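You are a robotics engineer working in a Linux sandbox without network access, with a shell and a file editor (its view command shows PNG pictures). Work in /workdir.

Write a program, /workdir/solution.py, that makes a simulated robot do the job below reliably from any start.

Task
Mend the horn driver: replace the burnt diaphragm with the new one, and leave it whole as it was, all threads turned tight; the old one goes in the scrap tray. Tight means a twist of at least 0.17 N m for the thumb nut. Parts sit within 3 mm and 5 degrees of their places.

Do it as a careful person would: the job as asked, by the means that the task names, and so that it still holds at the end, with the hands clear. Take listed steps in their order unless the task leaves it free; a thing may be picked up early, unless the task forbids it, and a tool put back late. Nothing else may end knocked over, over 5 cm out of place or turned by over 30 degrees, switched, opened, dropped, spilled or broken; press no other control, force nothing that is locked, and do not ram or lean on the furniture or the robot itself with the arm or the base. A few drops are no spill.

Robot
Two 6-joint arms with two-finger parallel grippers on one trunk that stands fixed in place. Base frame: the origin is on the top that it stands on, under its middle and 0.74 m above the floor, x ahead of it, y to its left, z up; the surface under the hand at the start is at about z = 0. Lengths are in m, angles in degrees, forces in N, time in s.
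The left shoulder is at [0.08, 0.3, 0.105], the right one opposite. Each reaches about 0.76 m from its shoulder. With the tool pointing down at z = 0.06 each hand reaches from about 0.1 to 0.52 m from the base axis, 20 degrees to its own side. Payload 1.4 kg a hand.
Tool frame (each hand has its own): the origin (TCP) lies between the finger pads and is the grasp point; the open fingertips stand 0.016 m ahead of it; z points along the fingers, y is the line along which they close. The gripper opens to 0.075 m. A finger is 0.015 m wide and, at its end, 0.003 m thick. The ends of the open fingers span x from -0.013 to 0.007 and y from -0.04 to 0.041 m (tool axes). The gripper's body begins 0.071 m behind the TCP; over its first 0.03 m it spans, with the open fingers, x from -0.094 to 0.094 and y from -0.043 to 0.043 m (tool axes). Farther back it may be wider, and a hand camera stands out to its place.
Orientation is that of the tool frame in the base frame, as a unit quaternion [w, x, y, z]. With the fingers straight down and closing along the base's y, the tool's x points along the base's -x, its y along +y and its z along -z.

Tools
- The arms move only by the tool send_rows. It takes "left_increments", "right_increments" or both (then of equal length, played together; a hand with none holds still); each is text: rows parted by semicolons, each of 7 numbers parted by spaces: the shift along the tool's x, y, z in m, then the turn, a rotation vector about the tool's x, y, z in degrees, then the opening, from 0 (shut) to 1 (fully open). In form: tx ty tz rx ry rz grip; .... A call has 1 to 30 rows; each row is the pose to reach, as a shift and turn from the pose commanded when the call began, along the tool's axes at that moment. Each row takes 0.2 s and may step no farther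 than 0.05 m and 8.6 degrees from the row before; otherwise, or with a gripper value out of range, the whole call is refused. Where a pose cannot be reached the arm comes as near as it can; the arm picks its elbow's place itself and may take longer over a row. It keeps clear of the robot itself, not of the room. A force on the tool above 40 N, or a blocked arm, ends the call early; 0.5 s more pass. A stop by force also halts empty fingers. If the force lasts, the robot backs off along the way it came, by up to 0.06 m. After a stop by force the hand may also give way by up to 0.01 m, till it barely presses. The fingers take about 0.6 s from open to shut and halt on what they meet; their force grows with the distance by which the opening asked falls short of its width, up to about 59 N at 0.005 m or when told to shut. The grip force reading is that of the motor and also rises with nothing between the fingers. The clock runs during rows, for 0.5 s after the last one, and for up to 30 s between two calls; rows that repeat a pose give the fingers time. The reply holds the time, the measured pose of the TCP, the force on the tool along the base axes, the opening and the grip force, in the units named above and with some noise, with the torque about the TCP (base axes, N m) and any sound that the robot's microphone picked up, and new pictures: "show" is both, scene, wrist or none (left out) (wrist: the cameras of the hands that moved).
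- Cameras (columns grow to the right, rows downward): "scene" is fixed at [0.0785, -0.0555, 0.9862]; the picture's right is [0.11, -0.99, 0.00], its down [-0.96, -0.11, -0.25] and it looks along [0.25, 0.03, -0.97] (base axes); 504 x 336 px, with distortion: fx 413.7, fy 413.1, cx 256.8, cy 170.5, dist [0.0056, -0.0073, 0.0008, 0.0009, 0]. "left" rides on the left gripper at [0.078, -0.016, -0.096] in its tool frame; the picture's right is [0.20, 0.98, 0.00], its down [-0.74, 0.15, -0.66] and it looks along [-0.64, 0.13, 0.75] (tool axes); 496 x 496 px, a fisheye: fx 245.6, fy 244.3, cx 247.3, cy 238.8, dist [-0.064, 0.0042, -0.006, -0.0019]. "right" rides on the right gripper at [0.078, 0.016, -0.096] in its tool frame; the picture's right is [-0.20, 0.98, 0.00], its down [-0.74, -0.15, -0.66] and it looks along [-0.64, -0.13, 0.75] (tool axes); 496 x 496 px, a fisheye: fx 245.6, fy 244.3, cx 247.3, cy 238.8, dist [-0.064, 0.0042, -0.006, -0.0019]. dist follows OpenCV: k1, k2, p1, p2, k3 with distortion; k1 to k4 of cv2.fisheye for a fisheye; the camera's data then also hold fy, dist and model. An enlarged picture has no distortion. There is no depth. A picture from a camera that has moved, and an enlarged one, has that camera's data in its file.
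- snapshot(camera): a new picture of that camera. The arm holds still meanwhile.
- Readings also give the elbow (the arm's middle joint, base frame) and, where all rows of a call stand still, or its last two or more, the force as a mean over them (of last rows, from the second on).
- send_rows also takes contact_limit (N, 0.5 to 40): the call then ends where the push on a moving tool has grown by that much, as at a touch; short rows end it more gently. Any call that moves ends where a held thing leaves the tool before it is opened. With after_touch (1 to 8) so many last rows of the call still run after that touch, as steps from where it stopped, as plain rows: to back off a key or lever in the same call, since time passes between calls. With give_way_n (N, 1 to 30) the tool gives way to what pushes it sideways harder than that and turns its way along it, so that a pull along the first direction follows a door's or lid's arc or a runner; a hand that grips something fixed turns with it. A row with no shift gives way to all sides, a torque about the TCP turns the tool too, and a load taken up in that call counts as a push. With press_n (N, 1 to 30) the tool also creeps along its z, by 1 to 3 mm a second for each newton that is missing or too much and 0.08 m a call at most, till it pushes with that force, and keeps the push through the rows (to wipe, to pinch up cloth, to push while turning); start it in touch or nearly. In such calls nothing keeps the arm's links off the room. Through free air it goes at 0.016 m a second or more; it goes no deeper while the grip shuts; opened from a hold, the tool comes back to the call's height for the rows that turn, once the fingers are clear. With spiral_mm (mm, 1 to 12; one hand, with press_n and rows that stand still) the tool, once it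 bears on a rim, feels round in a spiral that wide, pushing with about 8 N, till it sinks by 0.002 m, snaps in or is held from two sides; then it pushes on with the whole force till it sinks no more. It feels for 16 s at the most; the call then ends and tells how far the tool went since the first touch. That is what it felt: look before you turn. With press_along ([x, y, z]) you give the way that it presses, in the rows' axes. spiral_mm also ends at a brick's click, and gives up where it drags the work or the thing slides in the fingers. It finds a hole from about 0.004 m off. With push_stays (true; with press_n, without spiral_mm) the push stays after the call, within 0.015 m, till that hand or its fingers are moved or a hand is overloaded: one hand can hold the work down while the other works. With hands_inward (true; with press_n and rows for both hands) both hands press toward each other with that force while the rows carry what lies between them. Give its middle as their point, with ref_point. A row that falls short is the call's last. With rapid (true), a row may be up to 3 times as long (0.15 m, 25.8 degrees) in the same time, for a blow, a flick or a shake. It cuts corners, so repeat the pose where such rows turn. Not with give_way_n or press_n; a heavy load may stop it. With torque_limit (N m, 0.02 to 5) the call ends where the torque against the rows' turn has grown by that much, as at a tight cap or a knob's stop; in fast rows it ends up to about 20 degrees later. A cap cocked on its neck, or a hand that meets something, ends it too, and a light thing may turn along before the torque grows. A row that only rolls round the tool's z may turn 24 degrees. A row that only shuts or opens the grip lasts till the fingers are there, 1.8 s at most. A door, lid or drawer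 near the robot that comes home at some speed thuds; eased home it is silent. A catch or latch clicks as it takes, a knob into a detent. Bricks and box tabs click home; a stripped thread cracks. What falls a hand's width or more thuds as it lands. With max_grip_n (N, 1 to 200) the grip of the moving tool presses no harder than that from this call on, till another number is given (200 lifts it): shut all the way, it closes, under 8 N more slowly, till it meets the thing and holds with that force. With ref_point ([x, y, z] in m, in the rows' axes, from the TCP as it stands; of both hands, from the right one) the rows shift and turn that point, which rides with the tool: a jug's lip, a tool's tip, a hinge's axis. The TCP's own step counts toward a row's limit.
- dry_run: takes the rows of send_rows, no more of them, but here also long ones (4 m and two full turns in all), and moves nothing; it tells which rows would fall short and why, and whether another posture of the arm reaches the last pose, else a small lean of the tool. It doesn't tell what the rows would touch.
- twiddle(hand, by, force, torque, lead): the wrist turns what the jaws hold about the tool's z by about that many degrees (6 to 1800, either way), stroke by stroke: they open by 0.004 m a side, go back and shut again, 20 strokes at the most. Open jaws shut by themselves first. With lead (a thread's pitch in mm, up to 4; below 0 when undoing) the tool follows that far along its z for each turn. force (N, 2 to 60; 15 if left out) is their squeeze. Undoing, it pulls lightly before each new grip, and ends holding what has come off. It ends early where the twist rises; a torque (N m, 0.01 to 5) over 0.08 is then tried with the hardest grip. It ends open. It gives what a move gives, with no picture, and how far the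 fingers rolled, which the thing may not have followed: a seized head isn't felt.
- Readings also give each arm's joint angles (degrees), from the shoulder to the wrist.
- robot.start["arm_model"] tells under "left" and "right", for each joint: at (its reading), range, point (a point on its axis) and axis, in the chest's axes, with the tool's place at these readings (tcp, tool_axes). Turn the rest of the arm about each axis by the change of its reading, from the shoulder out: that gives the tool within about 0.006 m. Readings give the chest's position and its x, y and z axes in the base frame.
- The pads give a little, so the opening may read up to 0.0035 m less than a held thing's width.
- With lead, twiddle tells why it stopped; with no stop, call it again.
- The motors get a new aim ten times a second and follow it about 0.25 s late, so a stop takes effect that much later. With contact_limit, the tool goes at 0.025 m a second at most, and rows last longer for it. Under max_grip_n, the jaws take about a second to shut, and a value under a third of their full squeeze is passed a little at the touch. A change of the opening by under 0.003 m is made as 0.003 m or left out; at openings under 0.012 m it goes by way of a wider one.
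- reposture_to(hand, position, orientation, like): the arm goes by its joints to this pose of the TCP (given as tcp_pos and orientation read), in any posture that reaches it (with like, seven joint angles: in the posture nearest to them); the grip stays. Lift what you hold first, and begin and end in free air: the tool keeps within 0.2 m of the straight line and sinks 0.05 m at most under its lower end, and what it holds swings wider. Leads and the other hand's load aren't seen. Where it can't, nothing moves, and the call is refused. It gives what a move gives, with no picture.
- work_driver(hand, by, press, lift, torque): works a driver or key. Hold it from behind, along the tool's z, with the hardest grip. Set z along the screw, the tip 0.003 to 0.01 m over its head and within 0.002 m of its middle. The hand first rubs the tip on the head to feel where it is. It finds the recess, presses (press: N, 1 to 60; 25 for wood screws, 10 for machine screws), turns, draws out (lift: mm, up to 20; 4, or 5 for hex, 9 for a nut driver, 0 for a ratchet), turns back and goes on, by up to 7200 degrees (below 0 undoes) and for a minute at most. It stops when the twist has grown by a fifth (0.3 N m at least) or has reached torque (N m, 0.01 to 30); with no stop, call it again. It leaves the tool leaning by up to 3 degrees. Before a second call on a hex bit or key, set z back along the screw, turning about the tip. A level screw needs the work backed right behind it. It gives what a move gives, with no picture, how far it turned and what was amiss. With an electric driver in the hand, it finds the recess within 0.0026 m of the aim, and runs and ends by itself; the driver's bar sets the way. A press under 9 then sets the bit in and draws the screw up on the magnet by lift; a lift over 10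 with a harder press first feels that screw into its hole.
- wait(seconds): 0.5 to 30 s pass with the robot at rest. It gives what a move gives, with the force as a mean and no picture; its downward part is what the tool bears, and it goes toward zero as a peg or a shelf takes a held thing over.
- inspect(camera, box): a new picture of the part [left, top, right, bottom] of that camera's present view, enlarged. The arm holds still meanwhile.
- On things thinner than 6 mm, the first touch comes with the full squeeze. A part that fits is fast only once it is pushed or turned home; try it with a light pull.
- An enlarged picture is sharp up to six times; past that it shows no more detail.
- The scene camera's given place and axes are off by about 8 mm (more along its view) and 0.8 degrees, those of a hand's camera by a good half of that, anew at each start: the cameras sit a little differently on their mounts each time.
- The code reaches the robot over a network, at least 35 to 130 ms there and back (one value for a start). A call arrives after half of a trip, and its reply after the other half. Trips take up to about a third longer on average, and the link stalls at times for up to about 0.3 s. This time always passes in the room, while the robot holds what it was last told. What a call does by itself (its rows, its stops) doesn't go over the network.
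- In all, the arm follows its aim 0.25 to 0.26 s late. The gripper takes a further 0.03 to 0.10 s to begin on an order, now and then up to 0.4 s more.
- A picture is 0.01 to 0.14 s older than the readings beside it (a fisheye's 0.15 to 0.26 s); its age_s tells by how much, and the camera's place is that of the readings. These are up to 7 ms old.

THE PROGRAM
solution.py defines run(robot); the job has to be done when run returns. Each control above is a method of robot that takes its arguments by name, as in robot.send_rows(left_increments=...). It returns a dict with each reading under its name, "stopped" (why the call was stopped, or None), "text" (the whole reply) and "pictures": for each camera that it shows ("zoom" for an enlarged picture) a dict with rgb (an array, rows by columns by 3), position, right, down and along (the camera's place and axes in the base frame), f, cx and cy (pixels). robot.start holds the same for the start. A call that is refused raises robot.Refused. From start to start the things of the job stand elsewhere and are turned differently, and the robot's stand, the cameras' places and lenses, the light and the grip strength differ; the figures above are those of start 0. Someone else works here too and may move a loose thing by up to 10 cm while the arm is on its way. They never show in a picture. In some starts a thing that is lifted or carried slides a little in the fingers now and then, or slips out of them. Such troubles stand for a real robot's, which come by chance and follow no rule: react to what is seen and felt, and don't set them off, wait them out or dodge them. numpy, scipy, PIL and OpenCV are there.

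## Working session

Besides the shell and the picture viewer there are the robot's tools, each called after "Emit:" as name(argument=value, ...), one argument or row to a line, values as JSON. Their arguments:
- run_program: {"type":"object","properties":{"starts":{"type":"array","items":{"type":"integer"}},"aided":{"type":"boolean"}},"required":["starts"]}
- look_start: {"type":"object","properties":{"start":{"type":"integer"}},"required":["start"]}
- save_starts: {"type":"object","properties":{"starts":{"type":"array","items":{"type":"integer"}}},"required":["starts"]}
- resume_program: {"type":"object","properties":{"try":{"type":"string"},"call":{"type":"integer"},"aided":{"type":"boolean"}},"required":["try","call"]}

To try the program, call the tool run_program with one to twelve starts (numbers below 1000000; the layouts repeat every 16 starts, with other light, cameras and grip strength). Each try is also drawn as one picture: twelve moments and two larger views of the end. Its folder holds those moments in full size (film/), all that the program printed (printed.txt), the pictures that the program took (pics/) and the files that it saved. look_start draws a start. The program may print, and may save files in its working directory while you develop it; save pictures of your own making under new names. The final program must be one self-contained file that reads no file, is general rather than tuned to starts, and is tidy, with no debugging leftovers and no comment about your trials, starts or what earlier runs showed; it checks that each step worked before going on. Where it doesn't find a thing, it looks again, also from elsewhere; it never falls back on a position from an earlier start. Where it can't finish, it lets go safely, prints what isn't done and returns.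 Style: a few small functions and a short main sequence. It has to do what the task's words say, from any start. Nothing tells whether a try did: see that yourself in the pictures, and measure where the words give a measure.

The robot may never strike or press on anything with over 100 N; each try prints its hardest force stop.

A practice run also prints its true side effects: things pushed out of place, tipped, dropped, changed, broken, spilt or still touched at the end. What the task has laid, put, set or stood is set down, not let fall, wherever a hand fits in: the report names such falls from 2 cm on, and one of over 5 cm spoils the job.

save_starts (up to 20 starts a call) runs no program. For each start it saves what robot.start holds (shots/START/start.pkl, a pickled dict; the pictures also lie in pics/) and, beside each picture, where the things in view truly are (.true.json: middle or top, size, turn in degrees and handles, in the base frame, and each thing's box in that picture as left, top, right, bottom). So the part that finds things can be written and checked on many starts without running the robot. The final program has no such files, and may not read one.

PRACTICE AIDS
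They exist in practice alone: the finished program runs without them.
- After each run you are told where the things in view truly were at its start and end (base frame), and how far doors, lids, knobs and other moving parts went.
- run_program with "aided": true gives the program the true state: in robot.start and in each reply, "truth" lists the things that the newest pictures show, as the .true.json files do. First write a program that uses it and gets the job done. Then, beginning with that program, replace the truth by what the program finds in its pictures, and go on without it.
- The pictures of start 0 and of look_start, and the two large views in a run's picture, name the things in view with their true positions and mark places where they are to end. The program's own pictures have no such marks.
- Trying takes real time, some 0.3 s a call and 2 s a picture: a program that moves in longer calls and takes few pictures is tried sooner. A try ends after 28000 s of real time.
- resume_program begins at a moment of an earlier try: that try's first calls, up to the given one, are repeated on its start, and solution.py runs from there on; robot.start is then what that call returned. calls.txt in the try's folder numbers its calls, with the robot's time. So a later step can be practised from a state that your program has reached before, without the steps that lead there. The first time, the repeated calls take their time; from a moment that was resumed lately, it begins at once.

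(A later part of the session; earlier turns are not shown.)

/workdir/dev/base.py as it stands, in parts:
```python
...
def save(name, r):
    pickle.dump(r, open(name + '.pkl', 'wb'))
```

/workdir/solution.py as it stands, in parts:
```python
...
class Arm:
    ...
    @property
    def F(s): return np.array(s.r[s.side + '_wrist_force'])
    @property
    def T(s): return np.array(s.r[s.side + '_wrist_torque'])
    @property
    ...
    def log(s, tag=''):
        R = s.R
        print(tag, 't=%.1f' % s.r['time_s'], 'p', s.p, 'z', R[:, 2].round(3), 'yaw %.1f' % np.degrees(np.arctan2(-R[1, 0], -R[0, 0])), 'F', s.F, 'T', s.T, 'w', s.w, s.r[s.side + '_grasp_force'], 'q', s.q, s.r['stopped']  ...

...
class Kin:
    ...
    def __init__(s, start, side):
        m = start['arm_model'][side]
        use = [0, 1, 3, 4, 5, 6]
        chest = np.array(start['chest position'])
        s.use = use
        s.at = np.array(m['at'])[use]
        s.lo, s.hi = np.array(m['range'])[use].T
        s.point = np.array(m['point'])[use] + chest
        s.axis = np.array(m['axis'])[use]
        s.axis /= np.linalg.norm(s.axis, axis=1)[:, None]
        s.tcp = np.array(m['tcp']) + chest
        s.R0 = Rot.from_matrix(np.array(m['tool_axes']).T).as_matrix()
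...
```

```bash
cd /workdir; mkdir -p src; cat > src/a_geo.py <<'EOF'
import cv2
import numpy as np
from scipy.optimize import least_squares
from scipy.spatial import ConvexHull
from scipy.spatial.transform import Rotation

inv, norm = np.linalg.inv, np.linalg.norm
UP = np.array([0., 0., 1.])


def pose(R=np.eye(3), t=(0, 0, 0)):
    T = np.eye(4)
    T[:3, :3], T[:3, 3] = R, t
    return T


def shift(x=0., y=0., z=0.):
    return pose(t=(x, y, z))


def rot(v):
    return cv2.Rodrigues(np.asarray(v, float))[0]


def spin(degrees):
    return pose(rot([0, 0, np.radians(degrees)]))


def twist(x):
    return pose(rot(x[3:]), x[:3])


def untwist(T):
    return np.r_[T[:3, 3], Rotation.from_matrix(T[:3, :3]).as_rotvec()]


def apply(T, X):
    return np.asarray(X) @ T[:3, :3].T + T[:3, 3]


def heading(v):
    return np.degrees(np.arctan2(v[1], v[0]))


def wrap(angle, period=360):
    return (angle + period / 2) % period - period / 2


def tilt(T):
    return np.degrees(np.arccos(min(1, abs(T[2, 2]))))


def downward(point, yaw):
    """Tool pose with the fingers straight down and the camera looking along the heading yaw."""
    return pose(t=point) @ spin(yaw) @ pose(np.diag([-1., 1., -1.]))


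def grid(*axes):
    """All points of a lattice; each axis is given as (half the count, step)."""
    lines = [np.arange(-n, n + 1) * step for n, step in axes]
    return np.stack(np.meshgrid(*lines, indexing='ij'), -1).reshape(-1, len(axes))
EOF
cat > src/b_parts.py <<'EOF'


# A part is a list of upright cylinders (x, y, radius, bottom, top, edges) in its own frame, whose
# origin is the middle of its foot. Edges: t top rim, b bottom rim, s sides, 12 twelve-sided.
BOARD = .012
PLATE, EAR = .046, .064
STUDS = [.058 * np.array([np.cos(a), np.sin(a)]) for a in np.radians([0, 120, 240])]
MAGNET = [(0, 0, .072, .008, .036, 'tbs'), (0, 0, .070, .036, .045, 'ts'), (0, 0, .069, .045, PLATE, 't')]
COVER = [(0, 0, .050, 0, .016, 'tbs'), (0, 0, .048, .016, .018, 't'), (0, 0, .026, .018, .038, 'tbs'),
         (0, 0, .024, .038, .040, 't')] + [(x, y, .0105, 0, .018, 'tbs') for x, y in STUDS]
NUT = [(0, 0, .0125, .007, .020, 'tbs12'), (0, 0, .0032, .019, .020, 't'), (0, 0, .0083, 0, .007, 'bs')]
ROUND_NUT = [(0, 0, .0122, .007, .020, 'tbs')] + NUT[1:]
# The outline of a finger (x, outward, z in the tool frame), from its back over the tip to its front.
FINGER = np.array([[8.3, 16.5, -40], [7.2, 6.5, -13.5], [5.8, 2.5, 15.9], [4.4, .2, 16.3], [-6.6, 0, 15.8],
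                   [-31.3, .5, -15]]) / 1000


def moved(part, x=0., y=0., z=0.):
    return [(a + x, b + y, r, lo + z, hi + z, edges) for a, b, r, lo, hi, edges in part]
EOF
cat > src/c_vis.py <<'EOF'


def outline(part, eye, step):
    """Points and tangents along the edges of a part, as they lie for an eye."""
    points, tangents = [], []
    for x, y, r, lo, hi, edges in part:
        n = 12 * max(1, round(2 * np.pi * r / step / 12))
        a = (np.arange(n) + .5) * 2 * np.pi / n
        face = (a // (np.pi / 6) + .5) * np.pi / 6 if '12' in edges else a
        out = r * (np.cos(np.pi / 12) / np.cos(a - face) if '12' in edges else 1)
        for z, rim in ((hi, 't'), (lo, 'b')):
            if rim in edges:
                points.append(np.c_[x + out * np.cos(a), y + out * np.sin(a), np.full(n, z)])
                tangents.append(np.c_[-np.sin(face), np.cos(face), np.zeros(n)])
        away = np.hypot(eye[0] - x, eye[1] - y)
        if 's' in edges and away > 1.1 * r:
            m = max(2, int((hi - lo) / step))
            for sign in (1, -1):
                a = np.arctan2(eye[1] - y, eye[0] - x) + sign * np.arccos(r / away)
                a = np.round(a / (np.pi / 6)) * np.pi / 6 if '12' in edges else a
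                points.append([(x + r * np.cos(a), y + r * np.sin(a), z) for z in np.linspace(lo, hi, 2 * m + 1)[1::2]])
                tangents.append(np.tile(UP, (m, 1)))
    return np.vstack(points), np.vstack(tangents)


def behind_part(points, eye, part, grow):
    """Which of the points the part, grown by a margin, hides from the eye."""
    S = np.array([(x, y, r * (.966 if '12' in edges else 1), lo, hi) for x, y, r, lo, hi, edges in part])
    d = (eye - points)[:, None] + 1e-9
    o = points[:, None, :2] - S[:, :2]
    a, b = (d[..., :2] ** 2).sum(-1), (o * d[..., :2]).sum(-1)
    disc = b * b - a * ((o * o).sum(-1) - (S[:, 2] + grow) ** 2)
    root = np.sqrt(np.maximum(disc, 0))
    za, zb = ((z - points[:, 2:]) / d[..., 2] for z in (S[:, 3] - grow, S[:, 4] + grow))
    enter = np.maximum(np.maximum((-b - root) / a, np.minimum(za, zb)), 0)
    leave = np.minimum(np.minimum((-b + root) / a, np.maximum(za, zb)), 1)
    return ((disc > 0) & (leave > enter)).any(1)


def behind_fingers(points, eye, width):
    """Which of the points (tool frame) the gripper hides from the eye."""
    finger = np.vstack([FINGER, [[-.007, .003, .016], [.012, 0, -.07], [.012, .03, -.07], [-.075, 0, -.07], [-.075, .03, -.07]]])
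    body = grid((1, .07), (1, .06), (1, .01)) + [-.05, 0, -.075]
    hidden = np.zeros(len(points), bool)
    for corners in ((finger + [0, width / 2, 0]), (finger + [0, width / 2, 0]) * [1, -1, 1], body):
        planes = ConvexHull(corners).equations
        rate = (eye - points) @ planes[:, :3].T + 1e-12
        at = (.0007 - points @ planes[:, :3].T - planes[:, 3]) / rate
        hidden |= np.where(rate < 0, at, 0).max(1).clip(0) < np.where(rate > 0, at, 1).min(1).clip(None, 1)
    return hidden


def project(lens, points):
    """Pixels of points that are given in the camera's frame."""
    x, y, z = np.moveaxis(points, -1, 0)
    if lens.get('model') == 'fisheye':
        r = np.hypot(x, y) + 1e-9
        angle = np.arctan2(r, z)
        scale = angle * np.polyval([*lens['dist'][::-1], 1], angle ** 2) / r
    else:
        scale = 1 / np.maximum(z, 1e-3)
    return np.stack([lens['cx'] + lens['f'] * x * scale, lens['cy'] + lens.get('fy', lens['f']) * y * scale], -1)


def camera_pose(picture):
    axes = np.array([picture['right'], picture['down'], picture['along']]).T
    return pose(Rotation.from_matrix(axes).as_matrix(), picture['position'])


class View:
    """A picture, with the camera's pose and what stands in the way, to which parts can be fitted."""

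    def __init__(self, picture, camera, tool=None, width=0.):
        self.picture, self.camera, self.tool, self.width = picture, camera, tool, width
        self.image = cv2.GaussianBlur(np.sqrt(picture['rgb'].astype(np.float32) + 4) * 16, (0, 0), .8)
        self.screens = []

    def pixels(self, T, points):
        return project(self.picture, apply(inv(self.camera) @ T, points))

    def sample(self, image, uv):
        uv = uv.astype(np.float32)
        return cv2.remap(image, uv[..., 0], uv[..., 1], cv2.INTER_LINEAR, borderMode=cv2.BORDER_REPLICATE)

    def clear(self, points):
        """Which of the points (base frame) are in plain view."""
        uv = self.pixels(np.eye(4), points)
        ok = ((uv > 3) & (uv < np.array(self.image.shape[1::-1]) - 4)).all(1)
        both = np.vstack([points, self.camera[:3, 3]])
        if self.tool is not None:
            local = apply(inv(self.tool), both)
            ok &= ~behind_fingers(local[:-1], local[-1], self.width)
        for part, T in self.screens:
            local = apply(inv(T), both)
            ok &= ~behind_part(local[:-1], local[-1], part, .0008)
        return ok

    def edges(self, part, T, step=.002):
        """The visible edge points of a part at a pose, with their tangents."""
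        eye = (inv(T) @ self.camera)[:3, 3]
        points, tangents = outline(part, eye, step)
        ok = ~behind_part(points, eye, part, -.0003) & self.clear(apply(T, points))
        return points[ok], tangents[ok]

    def normals(self, T, points, tangents):
        uv = self.pixels(T, points)
        along = self.pixels(T, points + 1e-4 * tangents) - uv
        return uv, along[:, ::-1] * [1, -1] / (norm(along, axis=1)[:, None] + 1e-12)

    def nearest_edges(self, uv, normal, reach):
        """For each point, how far along its normal the likeliest edge lies, and how clear that is."""
        steps = np.arange(-reach - 1, reach + 2)
        line = uv[:, None] + steps[:, None] * normal[:, None]
        across = (normal[:, ::-1] * [1, -1])[:, None]
        colour = sum(self.sample(self.image, line + k * across) for k in (-1.5, 0, 1.5)) / 3
        slope = norm(colour[:, 2:] - colour[:, :-2], axis=2)
        steps, middle = steps[2:-2], slope[:, 1:-1]
        peak = (middle >= slope[:, 2:]) & (middle > slope[:, :-2])
        best = (peak * np.sqrt(middle) * np.exp(-2 * (steps / reach) ** 2)).argmax(1)
        row = np.arange(len(best))
        a, b, c = (slope[row, best + k] for k in range(3))
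        weight = np.clip((b - 4) / 16, 0, 1) * peak[row, best]
        return (weight > 0) * (steps[best] + .5 * (a - c) / np.minimum(a - 2 * b + c, -1e-6)), weight

    def refine(self, edges_at, T, slack, reaches=(12, 9, 6, 4, 3, 3)):
        """Moves a pose till its edges lie on those of the picture; also gives the share that do."""
        first, stiffness = T, np.diag(4 / np.asarray(slack, float) ** 2)
        for reach in reaches:
            points, tangents = edges_at(T)
            if len(points) < 12:
                return first, 0.
            uv, normal = self.normals(T, points, tangents)
            off, clarity = self.nearest_edges(uv, normal, reach)
            J = np.stack([((self.pixels(T @ twist(e), points) - uv) * normal).sum(1) for e in np.eye(6) * 1e-5], 1) / 1e-5
            x, gone = np.zeros(6), untwist(inv(first) @ T)
            for scale in (.6, .4, .25, .2):
                weight = clarity / (1 + ((off - J @ x) / (scale * reach)) ** 2) ** 2
                x = np.linalg.solve(J.T @ (J * weight[:, None]) + stiffness, J.T @ (weight * off) - stiffness @ gone)
            T = T @ twist(x)
        return T, float(np.mean(clarity * (np.abs(off - J @ x) < 1)))

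    def search(self, edges_at, poses, shifts, blur=2.):
        """Of all the poses, each with all the shifts, the one whose edges run most like the picture's."""
        smooth = cv2.GaussianBlur(self.image, (0, 0), blur)
        gx, gy = cv2.Sobel(smooth, -1, 1, 0) / 8, cv2.Sobel(smooth, -1, 0, 1) / 8
        xx, yy, xy = (gx * gx).sum(2), (gy * gy).sum(2), (gx * gy).sum(2)
        field = np.dstack([xx - yy, 2 * xy]) / (xx + yy + 4)[..., None]
        best = (-1., poses[0])
        for T in poses:
            points, tangents = edges_at(T)
            if len(points) >= 12:
                nx, ny = self.normals(T, points, tangents)[1].T
                found = self.sample(field, self.pixels(np.eye(4), apply(T, points) + shifts[:, None]))
                score = (found * np.c_[nx * nx - ny * ny, 2 * nx * ny]).sum(2).mean(1)
                if score.max() > best[0]:
                    best = (score.max(), pose(t=shifts[score.argmax()]) @ T)
        return best[1]

    def fit(self, part, poses, shifts, slack, step=.002):
        T = self.search(lambda T: self.edges(part, T, 2 * step), poses, shifts)
        return self.refine(lambda T: self.edges(part, T, step), T, slack)


def finger_edges(width):
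    points, tangents = [], []
    for side in (1, -1):
        corners = (FINGER + [0, width / 2, 0]) * [1, side, 1]
        for a, b, n in zip(corners, corners[1:], (10, 20, 2, 10, 14)):
            points.append(np.linspace(a, b, n + 2)[1:-1])
            tangents.append(np.tile(b - a, (n, 1)))
    return np.vstack(points), np.vstack(tangents)
EOF
cat > src/d_arm.py <<'EOF'


class Arm:
    """The kinematics of one arm, from the robot's own model of it."""

    def __init__(self, start, side):
        model, used = start['arm_model'][side], [0, 1, 3, 4, 5, 6]
        chest = np.array(start['chest position'])
        self.at = np.array(model['at'])[used]
        self.low, self.high = np.array(model['range'])[used].T
        self.points = np.array(model['point'])[used] + chest
        self.axes = np.array(model['axis'])[used]
        self.axes /= norm(self.axes, axis=1)[:, None]
        self.tool = pose(Rotation.from_matrix(np.array(model['tool_axes']).T).as_matrix(), model['tcp'] + chest)

    def forward(self, joints):
        """The tool's pose and the Jacobian."""
        T, points, axes = np.eye(4), [], []
        for axis, point, angle in zip(self.axes, self.points, np.radians(joints - self.at)):
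            points.append(apply(T, point))
            axes.append(T[:3, :3] @ axis)
            R = rot(axis * angle)
            T = T @ pose(R, point - R @ point)
        T = T @ self.tool
        return T, np.vstack([np.cross(axes, T[:3, 3] - points).T, np.transpose(axes)])

    def bearing(self, point):
        return heading(point[:2] - self.points[0, :2])

    def inverse(self, T):
        """Joint angles for a pose, heedless of their ranges, and whether they give it."""
        bearing = self.bearing(T[:3, 3])
        roll = wrap(heading(-T[:3, 0]) - bearing)
        joints = np.array([bearing * np.sign(self.axes[0, 2]), 25, 80, 75, 90, roll * np.sign(self.axes[5, 2])])
        for _ in range(25):
            now, J = self.forward(joints)
            error = np.r_[T[:3, 3] - now[:3, 3], cv2.Rodrigues(T[:3, :3] @ now[:3, :3].T)[0].ravel()]
            if np.abs(error).max() < 2e-5:
                return joints, True
            step = np.degrees(np.linalg.solve(J.T @ J + 1e-6 * np.eye(6), J.T @ error))
            joints = joints + step * min(1, 20 / np.abs(step).max())
        return joints, False


class Hand:
    """One arm with its gripper and camera. Poses are true ones, not the readings, unless so named."""

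    def __init__(self, robot, side):
        self.robot, self.side, self.arm, self.reply = robot, side, Arm(robot.start, side), robot.start
        self.lens = robot.start['pictures'][side]
        self.mount = self.given_mount = inv(self.read_pose) @ camera_pose(self.lens)
        self.offsets, self.patch, self.sightings = np.zeros(6), np.eye(4), []
        self.opening = min(.075, self.width)

    def reading(self, name):
        return np.array(self.reply[f'{self.side}_{name}'])

    @property
    def width(self):
        return float(self.reading('grip_width'))

    @property
    def read_pose(self):
        return pose(Rotation.from_quat(np.roll(self.reading('orientation'), -1)).as_matrix(), self.reading('tcp_pos'))

    @property
    def pose(self):
        return self.true(self.read_pose)

    def true(self, read_pose):
        return self.patch @ self.arm.forward(self.arm.inverse(read_pose)[0] + self.offsets)[0]

    def joints_for(self, T):
        joints, ok = self.arm.inverse(inv(self.patch) @ T)
        return joints - self.offsets, ok

    def margin(self, T):
        """How many degrees the joints have to spare at a pose."""
        joints, ok = self.joints_for(T)
        return min(*(joints - self.arm.low), *(self.arm.high - joints)) if ok else -99.

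    def learn(self, view, camera):
        """Takes in where the camera truly was for a picture, and refits the arm's errors."""
        joints = self.arm.inverse(camera_pose(view.picture) @ inv(self.given_mount))[0]
        tool = camera @ inv(self.mount)
        self.sightings = [s for s in self.sightings if np.abs(s[0] - joints).max() > 4][-11:] + [(joints, tool)]

        def misfit(x):
            errors = [untwist(inv(T) @ pose(t=x[6:]) @ self.arm.forward(q + x[:6])[0]) for q, T in self.sightings]
            return np.r_[(np.array(errors) / ([.0015] * 3 + [.004] * 3)).ravel(), x[:6] / 2, x[6:] / .008]

        self.offsets = least_squares(misfit, np.r_[self.offsets, 0, 0, 0], x_scale=[1] * 6 + [.005] * 3, max_nfev=4).x[:6]
        self.patch = tool @ inv(self.arm.forward(joints + self.offsets)[0])

    def look(self, points=None, pad=12):
        """A picture of the hand's camera: whole, or enlarged round some points."""
        if points is None:
            picture = self.robot.snapshot(camera=self.side)['pictures'][self.side]
        else:
            uv = project(self.lens, apply(inv(self.pose @ self.mount), points))
            size = min(np.ptp(uv, axis=0).max() + 2 * pad, 330)
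            corner = np.clip((uv.min(0) + uv.max(0) - size) / 2, 30, 465 - size)
            picture = self.robot.inspect(camera=self.side, box=[int(v) for v in (*corner, *(corner + size))])['pictures']['zoom']
        tool = self.true(camera_pose(picture) @ inv(self.given_mount))
        return View(picture, tool @ self.mount, tool, self.width)

    def calibrate(self):
        """Finds how the camera sits on its mount from where it sees the open fingers."""
        edges = finger_edges(self.width)
        view = self.look(apply(self.pose, edges[0]), pad=20)
        shifts = grid((9, .001), (9, .001), (5, .003)) @ view.camera[:3, :3].T
        T = view.search(lambda T: edges, [view.tool], shifts)
        T, share = view.refine(lambda T: edges, T, [.02] * 3 + [.001] * 3)
        if share > .6:
            self.mount = inv(T) @ view.camera
        return share

    def send(self, steps, **options):
        """Plays poses that are given from the one last commanded."""
        rows = [np.r_[x[:3], np.degrees(x[3:]), self.opening / .075] for x in map(untwist, steps)]
        text = '; '.join(' '.join(f'{v:.5f}' for v in row) for row in rows)
        self.reply = self.robot.send_rows(**{self.side + '_increments': text}, **options)
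        return self.reply['stopped']

    def grip(self, opening, rows=4, **options):
        self.opening = opening
        self.send([np.eye(4)] * rows, **options)

    def travel(self, T, pace=.02):
        """Goes to a pose by turning all joints evenly, which keeps them within their ranges."""
        start, end = self.arm.inverse(self.read_pose)[0], self.joints_for(T)[0]
        end = np.clip(end, self.arm.low + .7, self.arm.high - .7)
        way = untwist(inv(self.read_pose) @ self.arm.forward(end)[0])
        n = int(max(np.abs(end - start).max() / 4, norm(way[:3]) / pace, np.degrees(norm(way[3:])) / 6)) + 1
        poses = [self.arm.forward(q)[0] for q in np.linspace(start, end, n + 1)]
        for i in range(0, n, 28):
            steps = [inv(poses[i]) @ T for T in poses[i + 1:i + 29]]
            if self.send(steps + steps[-1:]):
                return False
        return True

    def step(self, T, pace=.01, **options):
        """Shifts the command, in a straight line, by as much as the tool is off a pose."""
        way = untwist(inv(self.read_pose) @ self.arm.forward(self.joints_for(T)[0])[0])
        n = min(28, int(max(norm(way[:3]) / pace, np.degrees(norm(way[3:])) / 5)) + 1)
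        return self.send([twist(way * min(k + 1, n) / n) for k in range(n + 1)], **options)

    def settle(self, T, tolerance=.0007, tries=10):
        """Corrects the command till the tool has got to a pose."""
        for _ in range(tries):
            error = untwist(inv(self.pose) @ T)
            if norm(error[:3]) < tolerance and norm(error[3:]) < 15 * tolerance:
                return True
            self.step(T)
        return False
EOF
cat > src/dbg.py <<'EOF'

import pickle, time
np.set_printoptions(precision=2, suppress=True, linewidth=170)
_n = [0]
def things(r, name): return [t for t in r.get('truth', []) if t['name'] == name]
def fmt(T): return '%s tilt(%.1f %.1f) yaw %.1f' % ((T[:3, 3] * 1000).round(1), *np.degrees(T[:2, 2] * np.sign(T[2, 2])), heading(T[:3, 0] * np.sign(T[2, 2])))
def log(h, tag=''):
    print(tag, h.side[0], 't%.0f' % h.reply['time_s'], fmt(h.pose), 'F', h.reading('wrist_force'), 'T', h.reading('wrist_torque'), 'w%.1f' % (h.width * 1000), h.reading('grasp_force'), h.reply['stopped'] or '')
def extra(h):
    print('   >>', ' | '.join(l for l in h.reply['text'].split('\n') if not l.startswith(('left_', 'right_', 'chest', 'time_s'))))
def keep(view, tag, **kw):
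    _n[0] += 1
    pickle.dump(dict(picture=view.picture, camera=view.camera, tool=view.tool, width=view.width, **kw), open('%03d_%s.pkl' % (_n[0], tag), 'wb'))
def overlay(view, items, k=1):
    im = cv2.resize((255 * (view.picture['rgb'] / 255.) ** 0.6).astype(np.uint8), None, fx=k, fy=k, interpolation=cv2.INTER_CUBIC)
    for (part, T), col in zip(items, [(0, 255, 0), (255, 0, 255), (0, 255, 255), (255, 255, 0)] * 3):
        P, D = view.edges(part, T)
        for u in view.pixels(T, P): cv2.circle(im, tuple(int(round(((v + .5) * k - .5) * 16)) for v in u), 9, col, -1, cv2.LINE_AA, 4)
    return im
def load(f):
    d = pickle.load(open(f, 'rb')); v = View(d['picture'], d['camera'], d['tool'], d['width']); v.d = d; return v
def tile(ims, cols, out='v/a.png', k=1):
    ims = [np.pad(i[:496 * 2, :], ((0, max(0, ims[0].shape[1] - i.shape[0])), (0, max(0, ims[0].shape[1] - i.shape[1])), (0, 0)))[:ims[0].shape[1], :ims[0].shape[1]] for i in ims]
    ims += [ims[0] * 0] * (-len(ims) % cols)
    cv2.imwrite(out, cv2.resize(np.vstack([np.hstack(ims[i:i + cols]) for i in range(0, len(ims), cols)])[:, :, ::-1], None, fx=k, fy=k, interpolation=cv2.INTER_AREA))
def hull(part, T):
    return apply(T, np.array([(x + r * np.cos(a), y + r * np.sin(a), z) for x, y, r, lo, hi, _ in part for z in (lo, hi) for a in np.arange(12) * np.pi / 6]))
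EOF
cat > dev/e4.py <<'EOF'

def whole(nuts=(0, 1, 2)):
    return MAGNET + moved(COVER, z=PLATE) + sum((moved(ROUND_NUT, *STUDS[i], EAR) for i in nuts), [])
def fix(h, D, part, wide=False):
    v = h.look(hull(part, D), 40 if wide else 8)
    T, q = v.fit(part, [D], grid((20, .002), (20, .002), (4, .005)) if wide else grid((3, .002), (3, .002), (2, .002)), [.02] * 3 + [.1] * 3)
    before = h.pose
    h.learn(v, D @ inv(T) @ v.camera)
    e = untwist(inv(before) @ h.pose)
    print('  fix %.2f' % q, (h.pose - before)[:3, 3] * 1000, np.degrees(e[3:]))
    keep(v, 'fix', T=T)
def setup(robot, side='right'):
    t = things(robot.start, 'horn driver magnet')[0]
    D = shift(*t['centre'][:2], BOARD) @ spin(t['yaw'] + 90)
    h = Hand(robot, side)
    c = D[:3, 3]; b = h.arm.bearing(c)
    h.travel(downward(h.pose[:3, 3] * [1, 1, 0] + [-.08, 0, .155], 0))
    h.travel(downward([*(c[:2] - .11 * np.array([np.cos(np.radians(b)), np.sin(np.radians(b))])), .155], b))
    print('cal', h.calibrate(), untwist(inv(h.given_mount) @ h.mount) * 1000)
    fix(h, D, whole(), True); fix(h, D, whole())
    return h, D
def run(robot):
    h, D = setup(robot)
    s = apply(D, [*STUDS[2], EAR]); yaw = h.arm.bearing(s)
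    h.grip(.04)
    for z in (.05, .042):
        G = downward(s + [0, 0, z], yaw)
        h.travel(G); h.settle(G); log(h, 'over'); fix(h, D, whole())
    h.settle(G); log(h, 'over')
    for z in (.036, .030, .024):
        G = downward(s + [0, 0, z], yaw); h.step(G); log(h, 'down')
    h.settle(G); log(h, 'at'); fix(h, D, whole())
    h.reply = robot.twiddle(hand='right', by=-180, force=30, lead=-1); log(h, 'tw'); extra(h)
    fix(h, D, whole())
    h.reply = robot.twiddle(hand='right', by=-720, force=15, lead=-1); log(h, 'tw'); extra(h)
    fix(h, D, whole())
    h.reply = robot.twiddle(hand='right', by=-720, force=15, lead=-1); log(h, 'tw'); extra(h)
    fix(h, D, whole())
EOF
cat > mk.sh <<'EOF'
#!/bin/sh
cat src/a_geo.py src/b_parts.py src/c_vis.py src/d_arm.py src/dbg.py "$@" > solution.py
cat src/a_geo.py src/b_parts.py src/c_vis.py src/d_arm.py src/dbg.py > lib.py
EOF
chmod +x mk.sh; ./mk.sh dev/e4.py; python3 -c "import solution"
```

```text
(no output)
```

Emit:
run_program(
  starts=[0],
  aided=true,
)

```text
start 0: the program ran to its end; ended at 230 s after 49 calls; force stops 0; side effects: none; picture: runs/007_start0/film.png
truly, at the start (base frame, m): horn driver magnet middle [0.3, 0.004, 0.05], turned -85.0 degrees; new diaphragm middle [0.147, 0.128, 0.023], turned 25.0 degrees; back cover middle [0.309, 0.005, 0.078], turned -85.0 degrees; thumb nut middle [0.358, 0.009, 0.086], turned -85.0 degrees; thumb nut middle [0.267, 0.052, 0.086], turned -85.0 degrees; thumb nut middle [0.276, -0.048, 0.086], turned -85.0 degrees; scrap top [0.33, -0.245, 0.016], turned -90.0 degrees; orange band t-shirt middle [0.394, 0.395, 0.039], its own corners (two of the hem, then the upper outer ends) [[0.396, 0.325, 0.001], [0.362, 0.404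, 0.002], [0.491, 0.406, 0.001], [0.324, 0.337, 0.001]], the middle of its top edge [0.452, 0.468, 0.009], 17% lying open; scrap tray middle [0.33, -0.245, 0.025], turned -90.0 degrees; yellow patch lead middle [0.391, -0.395, 0.003]; yellow patch plug middle [0.257, -0.381, 0.007], turned -101.0 degrees; green patch lead middle [0.391, -0.46, 0.003]; yellow patch plug middle [0.257, -0.409, 0.007], turned -167.0 degrees; green patch plug middle [0.257, -0.446, 0.007], turned -127.0 degrees; green patch plug middle [0.257, -0.474, 0.007], turned -100.0 degrees; horn driver leaflet middle [0.599, -0.14, 0.133], turned -101.0 degrees
truly, at the end (base frame, m): horn driver magnet middle [0.3, 0.004, 0.05], turned -85.0 degrees; new diaphragm middle [0.147, 0.128, 0.023], turned 25.0 degrees; back cover middle [0.309, 0.005, 0.078], turned -85.0 degrees; thumb nut middle [0.358, 0.009, 0.086], turned -85.0 degrees; thumb nut middle [0.267, 0.052, 0.086], turned -85.0 degrees; thumb nut middle [0.276, -0.049, 0.089], turned 19.0 degrees; scrap top [0.33, -0.245, 0.016], turned -90.0 degrees; driver board middle [0.27, -0.01, 0.006], turned -90.0 degrees; orange band t-shirt middle [0.394, 0.395, 0.039], its own corners (two of the hem, then the upper outer ends) [[0.396, 0.325, 0.001], [0.362, 0.404, 0.002], [0.491, 0.406, 0.001], [0.324, 0.337, 0.001]], the middle of its top edge [0.451, 0.468, 0.009], 17% lying open; scrap tray middle [0.33, -0.245, 0.025], turned -90.0 degrees; horn driver leaflet middle [0.599, -0.14, 0.133], turned -101.0 degrees; yellow patch plug middle [0.257, -0.381, 0.007], turned -101.0 degrees; yellow patch plug middle [0.257, -0.409, 0.007], turned -167.0 degrees; yellow patch lead middle [0.391, -0.395, 0.003]; red patch lead middle [0.05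, 0.445, 0.003]; green patch plug middle [0.257, -0.446, 0.007], turned -127.0 degrees
cal 0.9803846478462219 [-1.02 -0.66  3.17  0.04  0.06  0.16]
  fix 0.73 [-5.22 10.77 -1.  ] [ 1.71 -2.81  0.32]
  fix 0.71 [-0.11  0.09 -0.08] [ 0.03 -0.05  0.03]
over r t20 [275.5 -48.4 126.7] tilt(-0.1 -0.2) yaw 49.4 F [-1.1 -0.2 -0.3] T [0.01 0.01 0.01] w39.9 0.1 
  fix 0.74 [ 0.55 -1.33 -1.47] [ 0.07 -0.06 -0.14]
over r t25 [275.1 -48.9 117.6] tilt(-0.1 0.1) yaw 49.3 F [-1.2 -2.2 -0.3] T [ 0.02 -0.01 -0.02] w39.9 0.0 
  fix 0.74 [ 1.31 -1.01  0.42] [ 0.01 -0.1   0.18]
over r t34 [275.5 -48.4 119.6] tilt(-0.1 -0.2) yaw 49.4 F [0.4 1.3 1. ] T [-0.04  0.01 -0.05] w39.9 0.1 
down r t35 [275.6 -47.7 113.5] tilt(-0.1 -0.2) yaw 49.4 F [ 0.1 -0.1 -0.3] T [-0.03  0.02  0.01] w39.9 0.1 
down r t36 [275.8 -47.7 106.8] tilt(0.1 -0.0) yaw 49.2 F [ 0.   0.  -0.1] T [-0.01  0.03  0.01] w39.9 0.1 
down r t37 [274.8 -48.9  97.2] tilt(0.0 0.3) yaw 49.5 F [ 0.8  0.6 -0.2] T [ 0.    0.   -0.01] w39.9 0.3 
at r t42 [275.5 -48.7  99.7] tilt(0.2 -0.1) yaw 49.8 F [ 0.   1.  -0.8] T [-0.03 -0.06  0.  ] w39.9 0.0 
  fix 0.71 [-1.34  0.75 -0.25] [ 0.14  0.02 -0.24]
tw r t74 [276.4 -44.7  96.3] tilt(-0.3 -0.7) yaw 49.6 F [ 0.3 -0.2 -0.3] T [-0.01  0.04  0.  ] w37.6 0.1 
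   >> fingers rolled: -180.0 | strokes: 4
  fix 0.71 [ 0.83 -0.95  0.24] [-0.08 -0.1   0.14]
tw r t161 [269.7 -56.9 106.7] tilt(0.7 0.5) yaw 143.8 F [-0.5 -0.6  1.3] T [0.01 0.   0.04] w74.5 0.1 
   >> fingers rolled: -309.0 | strokes: 4
  fix 0.77 [-1.84  0.62 -0.02] [-0.16 -0.19 -0.14]
tw r t230 [273.8 -48.1 104.8] tilt(0.6 -0.4) yaw 141.4 F [-0.1  0.2 -0.1] T [ 0.   -0.01 -0.01] w37.8 0.1 
   >> fingers rolled: -720.0 | strokes: 5
  fix 0.76 [ 0.26  0.61 -0.01] [ 0.01 -0.08  0.13]
```

```bash
cd /workdir; ls -la --time-style=full-iso runs/007_start0 | head -20 | cut -c30-; tail -8 runs/007_start0/calls.txt; cat > t9.py <<'EOF'
from lib import *
import glob,sys
fs=sorted(glob.glob(sys.argv[1]+'/*_fix.pkl'))[2:]
W=MAGNET + moved(COVER, z=PLATE) + sum((moved(ROUND_NUT, *STUDS[i], EAR) for i in range(3)), [])
tile([overlay(v,[(W,v.d['T'])]) for v in map(load,fs)],3)
EOF
python3 t9.py runs/007_start0
```

```text
096 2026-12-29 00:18:26.281014851 +0000 .
096 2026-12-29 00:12:05.364998784 +0000 ..
099 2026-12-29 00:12:12.288652909 +0000 001_fix.pkl
099 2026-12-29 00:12:13.689722871 +0000 002_fix.pkl
099 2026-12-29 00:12:23.080613178 +0000 003_fix.pkl
099 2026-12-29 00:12:27.596438908 +0000 004_fix.pkl
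099 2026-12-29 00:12:42.501588239 +0000 005_fix.pkl
099 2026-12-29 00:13:50.313560212 +0000 006_fix.pkl
099 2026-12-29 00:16:19.674974733 +0000 007_fix.pkl
099 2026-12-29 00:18:11.403483828 +0000 008_fix.pkl
944 1970-01-01 00:00:00.000000000 +0000 calls.txt
096 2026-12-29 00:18:26.269014850 +0000 film
055 1970-01-01 00:00:00.000000000 +0000 film.png
096 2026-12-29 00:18:11.276205467 +0000 pics
654 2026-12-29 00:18:11.397014223 +0000 printed.txt
808 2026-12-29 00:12:05.371509192 +0000 solution.py
42 42.1 s send_rows
43 42.1 s inspect
44 74.2 s twiddle
45 74.3 s inspect
46 160.6 s twiddle
47 160.7 s inspect
48 230.1 s twiddle
49 230.2 s inspect
```

View /workdir/v/a.png

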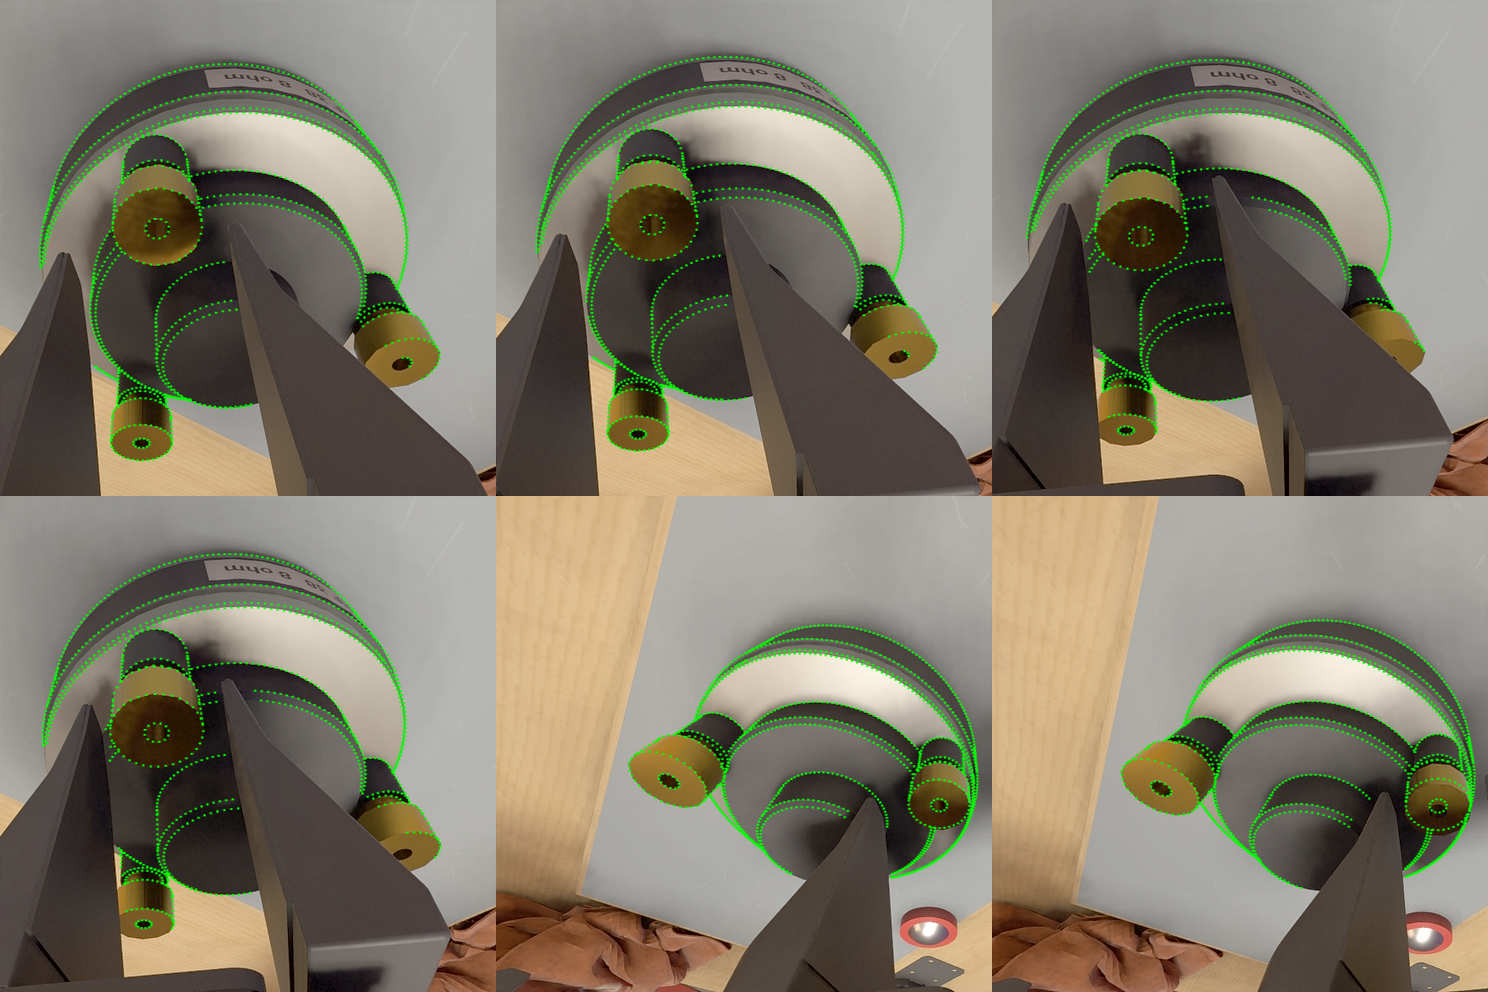

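```bash
cd /workdir; cat > dev/e5.py <<'EOF'

def run(robot):
    h = Hand(robot, 'right')
    G = downward([.27, -.10, .135], 45)
    h.travel(downward([.32, -.29, .155], 0)); h.travel(G)
    q = lambda: h.arm.inverse(h.read_pose)[0]
    qc = q(); q0 = qc.copy(); rec = []
    def cmd(qs):
        nonlocal qc
        A = inv(h.arm.forward(qc)[0])
        h.send([A @ h.arm.forward(x)[0] for x in qs]); qc = qs[-1]
        tau = h.arm.forward(q())[1].T @ np.r_[h.reading('wrist_force'), h.reading('wrist_torque')]
        rec.append(np.r_[qc - q0, q() - q0, tau])
    amp = np.array([1, 1, -1, 1, 1.5, 2.]) * .12
    for sg, n in ((1, 10), (-1, 20), (1, 14)):
        for i in range(n): cmd([qc + sg * amp] * 2)
    rng = np.random.default_rng(0)
    for i in range(10):
        t = q0 + rng.uniform(-1, 1, 6) * .6
        a = np.array([1, 1, -1, 1, 1, 1.]) * (1.0 if i < 5 else .6)
        cmd([t + a * k for k in (1.2, -1.1, .95, -.8, .7, -.6, .5, -.4, .3, -.2, .1, 0, 0)] if i < 5 else [t + a * k for k in (1.2, 1.2, -1, -1, .8, .8, -.6, -.6, .4, .4, -.2, -.2, 0, 0)])
    np.save('rec.npy', rec)
EOF
./mk.sh dev/e5.py
```

```text
(no output)
```

Emit:
run_program(
  starts=[0,5,10],
  aided=true,
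)

```text
start 0: the program ran to its end; ended at 80 s after 56 calls; force stops 0; side effects: none; picture: runs/008_start0/film.png
truly, at the start (base frame, m): horn driver magnet middle [0.3, 0.004, 0.05], turned -85.0 degrees; new diaphragm middle [0.147, 0.128, 0.023], turned 25.0 degrees; back cover middle [0.309, 0.005, 0.078], turned -85.0 degrees; thumb nut middle [0.358, 0.009, 0.086], turned -85.0 degrees; thumb nut middle [0.267, 0.052, 0.086], turned -85.0 degrees; thumb nut middle [0.276, -0.048, 0.086], turned -85.0 degrees; scrap top [0.33, -0.245, 0.016], turned -90.0 degrees; orange band t-shirt middle [0.394, 0.395, 0.039], its own corners (two of the hem, then the upper outer ends) [[0.396, 0.325, 0.001], [0.362, 0.404, 0.002], [0.491, 0.406, 0.001], [0.324, 0.337, 0.001]], the middle of its top edge [0.452, 0.468, 0.009], 17% lying open; scrap tray middle [0.33, -0.245, 0.025], turned -90.0 degrees; yellow patch lead middle [0.391, -0.395, 0.003]; yellow patch plug middle [0.257, -0.381, 0.007], turned -101.0 degrees; green patch lead middle [0.391, -0.46, 0.003]; yellow patch plug middle [0.257, -0.409, 0.007], turned -167.0 degrees; green patch plug middle [0.257, -0.446, 0.007], turned -127.0 degrees; green patch plug middle [0.257, -0.474, 0.007], turned -100.0 degrees; horn driver leaflet middle [0.599, -0.14, 0.133], turned -101.0 degrees
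truly, at the end (base frame, m): horn driver magnet middle [0.3, 0.004, 0.05], turned -85.0 degrees; new diaphragm middle [0.147, 0.128, 0.023], turned 25.0 degrees; back cover middle [0.309, 0.005, 0.078], turned -85.0 degrees; thumb nut middle [0.358, 0.009, 0.086], turned -85.0 degrees; thumb nut middle [0.267, 0.052, 0.086], turned -85.0 degrees; thumb nut middle [0.276, -0.048, 0.086], turned -85.0 degrees; scrap top [0.33, -0.245, 0.016], turned -90.0 degrees; orange band t-shirt middle [0.394, 0.395, 0.039], its own corners (two of the hem, then the upper outer ends) [[0.396, 0.325, 0.001], [0.362, 0.404, 0.002], [0.491, 0.406, 0.001], [0.324, 0.337, 0.001]], the middle of its top edge [0.452, 0.468, 0.009], 17% lying open; driver board middle [0.27, -0.01, 0.006], turned -90.0 degrees; scrap tray middle [0.33, -0.245, 0.025], turned -90.0 degrees; yellow patch plug middle [0.257, -0.381, 0.007], turned -101.0 degrees; horn driver leaflet middle [0.599, -0.14, 0.133], turned -101.0 degrees; yellow patch plug middle [0.257, -0.409, 0.007], turned -167.0 degrees; yellow patch lead middle [0.391, -0.395, 0.003]; green patch plug middle [0.257, -0.446, 0.007], turned -127.0 degrees; red patch lead middle [0.05, 0.445, 0.003]

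start 5: the program ran to its end; ended at 79 s after 56 calls; force stops 0; side effects: none; picture: runs/008_start5/film.png
truly, at the start (base frame, m): horn driver magnet middle [0.227, -0.053, 0.05], turned -79.0 degrees; new diaphragm middle [0.114, 0.085, 0.021], turned 94.0 degrees; back cover middle [0.237, -0.051, 0.078], turned -79.0 degrees; thumb nut middle [0.284, -0.042, 0.086], turned -79.0 degrees; thumb nut middle [0.19, -0.009, 0.086], turned -79.0 degrees; thumb nut middle [0.208, -0.107, 0.086], turned -79.0 degrees; scrap top [0.33, -0.245, 0.016], turned -90.0 degrees; orange band t-shirt middle [0.394, 0.395, 0.04], its own corners (two of the hem, then the upper outer ends) [[0.396, 0.325, 0.002], [0.362, 0.404, 0.002], [0.491, 0.406, 0.001], [0.324, 0.337, 0.001]], the middle of its top edge [0.451, 0.468, 0.009], 16% lying open; scrap tray middle [0.33, -0.245, 0.025], turned -90.0 degrees; yellow patch lead middle [0.391, -0.395, 0.003]; yellow patch plug middle [0.257, -0.381, 0.007], turned -101.0 degrees; green patch lead middle [0.391, -0.46, 0.003]; yellow patch plug middle [0.257, -0.409, 0.007], turned -167.0 degrees; horn driver leaflet middle [0.557, -0.13, 0.133], turned -95.0 degrees; green patch plug middle [0.257, -0.446, 0.007], turned -127.0 degrees; green patch plug middle [0.257, -0.474, 0.007], turned -100.0 degrees
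truly, at the end (base frame, m): horn driver magnet middle [0.227, -0.053, 0.05], turned -79.0 degrees; new diaphragm middle [0.114, 0.085, 0.021], turned 94.0 degrees; back cover middle [0.237, -0.051, 0.078], turned -79.0 degrees; thumb nut middle [0.284, -0.042, 0.086], turned -79.0 degrees; thumb nut middle [0.19, -0.009, 0.086], turned -79.0 degrees; thumb nut middle [0.208, -0.107, 0.086], turned -79.0 degrees; scrap top [0.33, -0.245, 0.016], turned -90.0 degrees; orange band t-shirt middle [0.394, 0.395, 0.04], its own corners (two of the hem, then the upper outer ends) [[0.396, 0.325, 0.002], [0.362, 0.404, 0.002], [0.491, 0.406, 0.001], [0.324, 0.337, 0.001]], the middle of its top edge [0.451, 0.468, 0.009], 16% lying open; driver board middle [0.27, -0.01, 0.006], turned -90.0 degrees; scrap tray middle [0.33, -0.245, 0.025], turned -90.0 degrees; horn driver leaflet middle [0.557, -0.13, 0.133], turned -95.0 degrees; yellow patch plug middle [0.257, -0.381, 0.007], turned -101.0 degrees; yellow patch plug middle [0.257, -0.409, 0.007], turned -167.0 degrees; yellow patch lead middle [0.391, -0.395, 0.003]; green patch plug middle [0.257, -0.446, 0.007], turned -127.0 degrees; green patch plug middle [0.257, -0.474, 0.007], turned -100.0 degrees

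start 10: the program ran to its end; ended at 80 s after 56 calls; force stops 0; side effects: none; picture: runs/008_start10/film.png
truly, at the start (base frame, m): horn driver magnet middle [0.269, 0.002, 0.05], turned -99.0 degrees; new diaphragm middle [0.117, 0.02, 0.021], turned -69.0 degrees; back cover middle [0.278, 0.001, 0.078], turned -99.0 degrees; thumb nut middle [0.326, -0.007, 0.086], turned -99.0 degrees; thumb nut middle [0.247, 0.056, 0.086], turned -99.0 degrees; thumb nut middle [0.233, -0.043, 0.086], turned -99.0 degrees; scrap top [0.33, -0.255, 0.016], turned -90.0 degrees; orange band t-shirt middle [0.394, 0.395, 0.04], its own corners (two of the hem, then the upper outer ends) [[0.396, 0.325, 0.001], [0.362, 0.404, 0.002], [0.491, 0.406, 0.001], [0.324, 0.337, 0.001]], the middle of its top edge [0.451, 0.468, 0.009], 16% lying open; scrap tray middle [0.33, -0.255, 0.025], turned -90.0 degrees; yellow patch lead middle [0.391, -0.395, 0.003]; yellow patch plug middle [0.257, -0.381, 0.007], turned -101.0 degrees; green patch lead middle [0.391, -0.46, 0.003]; yellow patch plug middle [0.257, -0.409, 0.007], turned -167.0 degrees; green patch plug middle [0.257, -0.446, 0.007], turned -127.0 degrees; green patch plug middle [0.257, -0.474, 0.007], turned -100.0 degrees; horn driver leaflet middle [0.582, -0.029, 0.133], turned -93.0 degrees
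truly, at the end (base frame, m): horn driver magnet middle [0.269, 0.002, 0.05], turned -99.0 degrees; new diaphragm middle [0.117, 0.02, 0.021], turned -69.0 degrees; back cover middle [0.278, 0.001, 0.078], turned -99.0 degrees; thumb nut middle [0.326, -0.007, 0.086], turned -99.0 degrees; thumb nut middle [0.247, 0.056, 0.086], turned -99.0 degrees; thumb nut middle [0.233, -0.043, 0.086], turned -99.0 degrees; scrap top [0.33, -0.255, 0.016], turned -90.0 degrees; orange band t-shirt middle [0.394, 0.395, 0.04], its own corners (two of the hem, then the upper outer ends) [[0.396, 0.325, 0.001], [0.362, 0.404, 0.002], [0.491, 0.406, 0.001], [0.324, 0.337, 0.001]], the middle of its top edge [0.451, 0.468, 0.009], 16% lying open; driver board middle [0.272, -0.02, 0.006], turned -90.0 degrees; scrap tray middle [0.33, -0.255, 0.025], turned -90.0 degrees; yellow patch plug middle [0.257, -0.381, 0.007], turned -101.0 degrees; horn driver leaflet middle [0.582, -0.029, 0.133], turned -93.0 degrees; yellow patch plug middle [0.257, -0.409, 0.007], turned -167.0 degrees; yellow patch lead middle [0.391, -0.395, 0.003]; green patch plug middle [0.257, -0.446, 0.007], turned -127.0 degrees; green patch plug middle [0.257, -0.474, 0.007], turned -100.0 degrees
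```

```bash
cd /workdir; ls -d runs/*; for d in runs/00[89]* runs/01*; do stat -c '%y %n' $d/solution.py $d/rec.npy; done; python3 -c "import matplotlib" 
```

```text
runs/002_start0
runs/003_start0
runs/004_start0
runs/005_start0
runs/007_start0
runs/008_start0
runs/008_start10
runs/008_start5
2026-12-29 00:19:55.700423697 +0000 runs/008_start0/solution.py
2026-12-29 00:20:50.663096759 +0000 runs/008_start0/rec.npy
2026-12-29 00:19:52.171302353 +0000 runs/008_start10/solution.py
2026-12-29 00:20:45.903158485 +0000 runs/008_start10/rec.npy
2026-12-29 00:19:53.909988626 +0000 runs/008_start5/solution.py
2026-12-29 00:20:45.866864979 +0000 runs/008_start5/rec.npystat: cannot statx 'runs/01*/solution.py': No such file or directory
stat: cannot statx 'runs/01*/rec.npy': No such file or directory
Traceback (most recent call last):
  File "<string>", line 1, in <module>
    import matplotlib
ModuleNotFoundError: No module named 'matplotlib'
```

```bash
cd /workdir; cat > t10.py <<'EOF'
import numpy as np,cv2
np.set_printoptions(precision=2,suppress=True,linewidth=160)
rows=[]
for s in (0,5,10):
    r=np.load(f'runs/008_start{s}/rec.npy'); row=[]
    for j in range(6):
        im=np.full((230,230,3),255,np.uint8); sc=100/np.abs(r[:44,j]).max()
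        f=lambda a,b:(int(115+a*sc),int(115-b*sc))
        cv2.line(im,f(-9,-9),f(9,9),(200,200,200))
        cv2.polylines(im,[np.array([f(a,b) for a,b in r[:44,[j,6+j]]])],False,(0,0,0))
        for i,(a,b) in enumerate(r[44:,[j,6+j]]): cv2.circle(im,f(a,b),2,(0,0,255) if i<5 else (255,0,0),-1)
        row.append(im)
    rows.append(np.hstack(row))
    lag=r[:,:6]-r[:,6:12]
    up=np.r_[6:10,38:44]; dn=np.r_[20:30]
    print(s,'band',(lag[up].mean(0)-lag[dn].mean(0))/2,'mid',(lag[up].mean(0)+lag[dn].mean(0))/2,'jit',lag[dn].std(0))
    print('  K Nm/deg',np.array([np.polyfit(lag[:44,j],r[:44,12+j],1)[0] for j in range(6)]),'dith',lag[44:49].mean(0),lag[44:49].std(0),lag[49:].std(0))
cv2.imwrite('v/a.png',np.vstack(rows))
EOF
python3 t10.py
```

```text
0 band [ 0.18  0.57 -0.37  0.27  0.32  0.37] mid [-0.08 -0.47  0.38  0.13  0.01  0.05] jit [0.09 0.13 0.14 0.16 0.14 0.16]
  K Nm/deg [-0.13  0.19 -0.83  0.72  0.01 -0.04] dith [-0.16 -0.25  0.13  0.17 -0.    0.06] [0.06 0.08 0.11 0.07 0.08 0.1 ] [0.02 0.09 0.08 0.07 0.09 0.12]
5 band [ 0.18  0.62 -0.5   0.28  0.41  0.36] mid [-0.15 -0.85  0.52  0.11 -0.21  0.09] jit [0.14 0.13 0.13 0.14 0.16 0.18]
  K Nm/deg [-0.31  0.23 -0.65  0.49  0.06 -0.04] dith [-0.23 -0.88  0.69 -0.02 -0.29  0.07] [0.09 0.1  0.08 0.09 0.09 0.11] [0.07 0.09 0.16 0.11 0.09 0.19]
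10 band [ 0.19  0.55 -0.38  0.25  0.42  0.39] mid [ 0.02 -0.65  0.5   0.11 -0.18  0.22] jit [0.11 0.13 0.11 0.12 0.14 0.19]
  K Nm/deg [-0.25  0.18 -0.83  0.61  0.06 -0.05] dith [-0.09 -0.39  0.33  0.17 -0.3   0.18] [0.06 0.14 0.1  0.09 0.11 0.09] [0.03 0.09 0.15 0.06 0.06 0.1 ]
```

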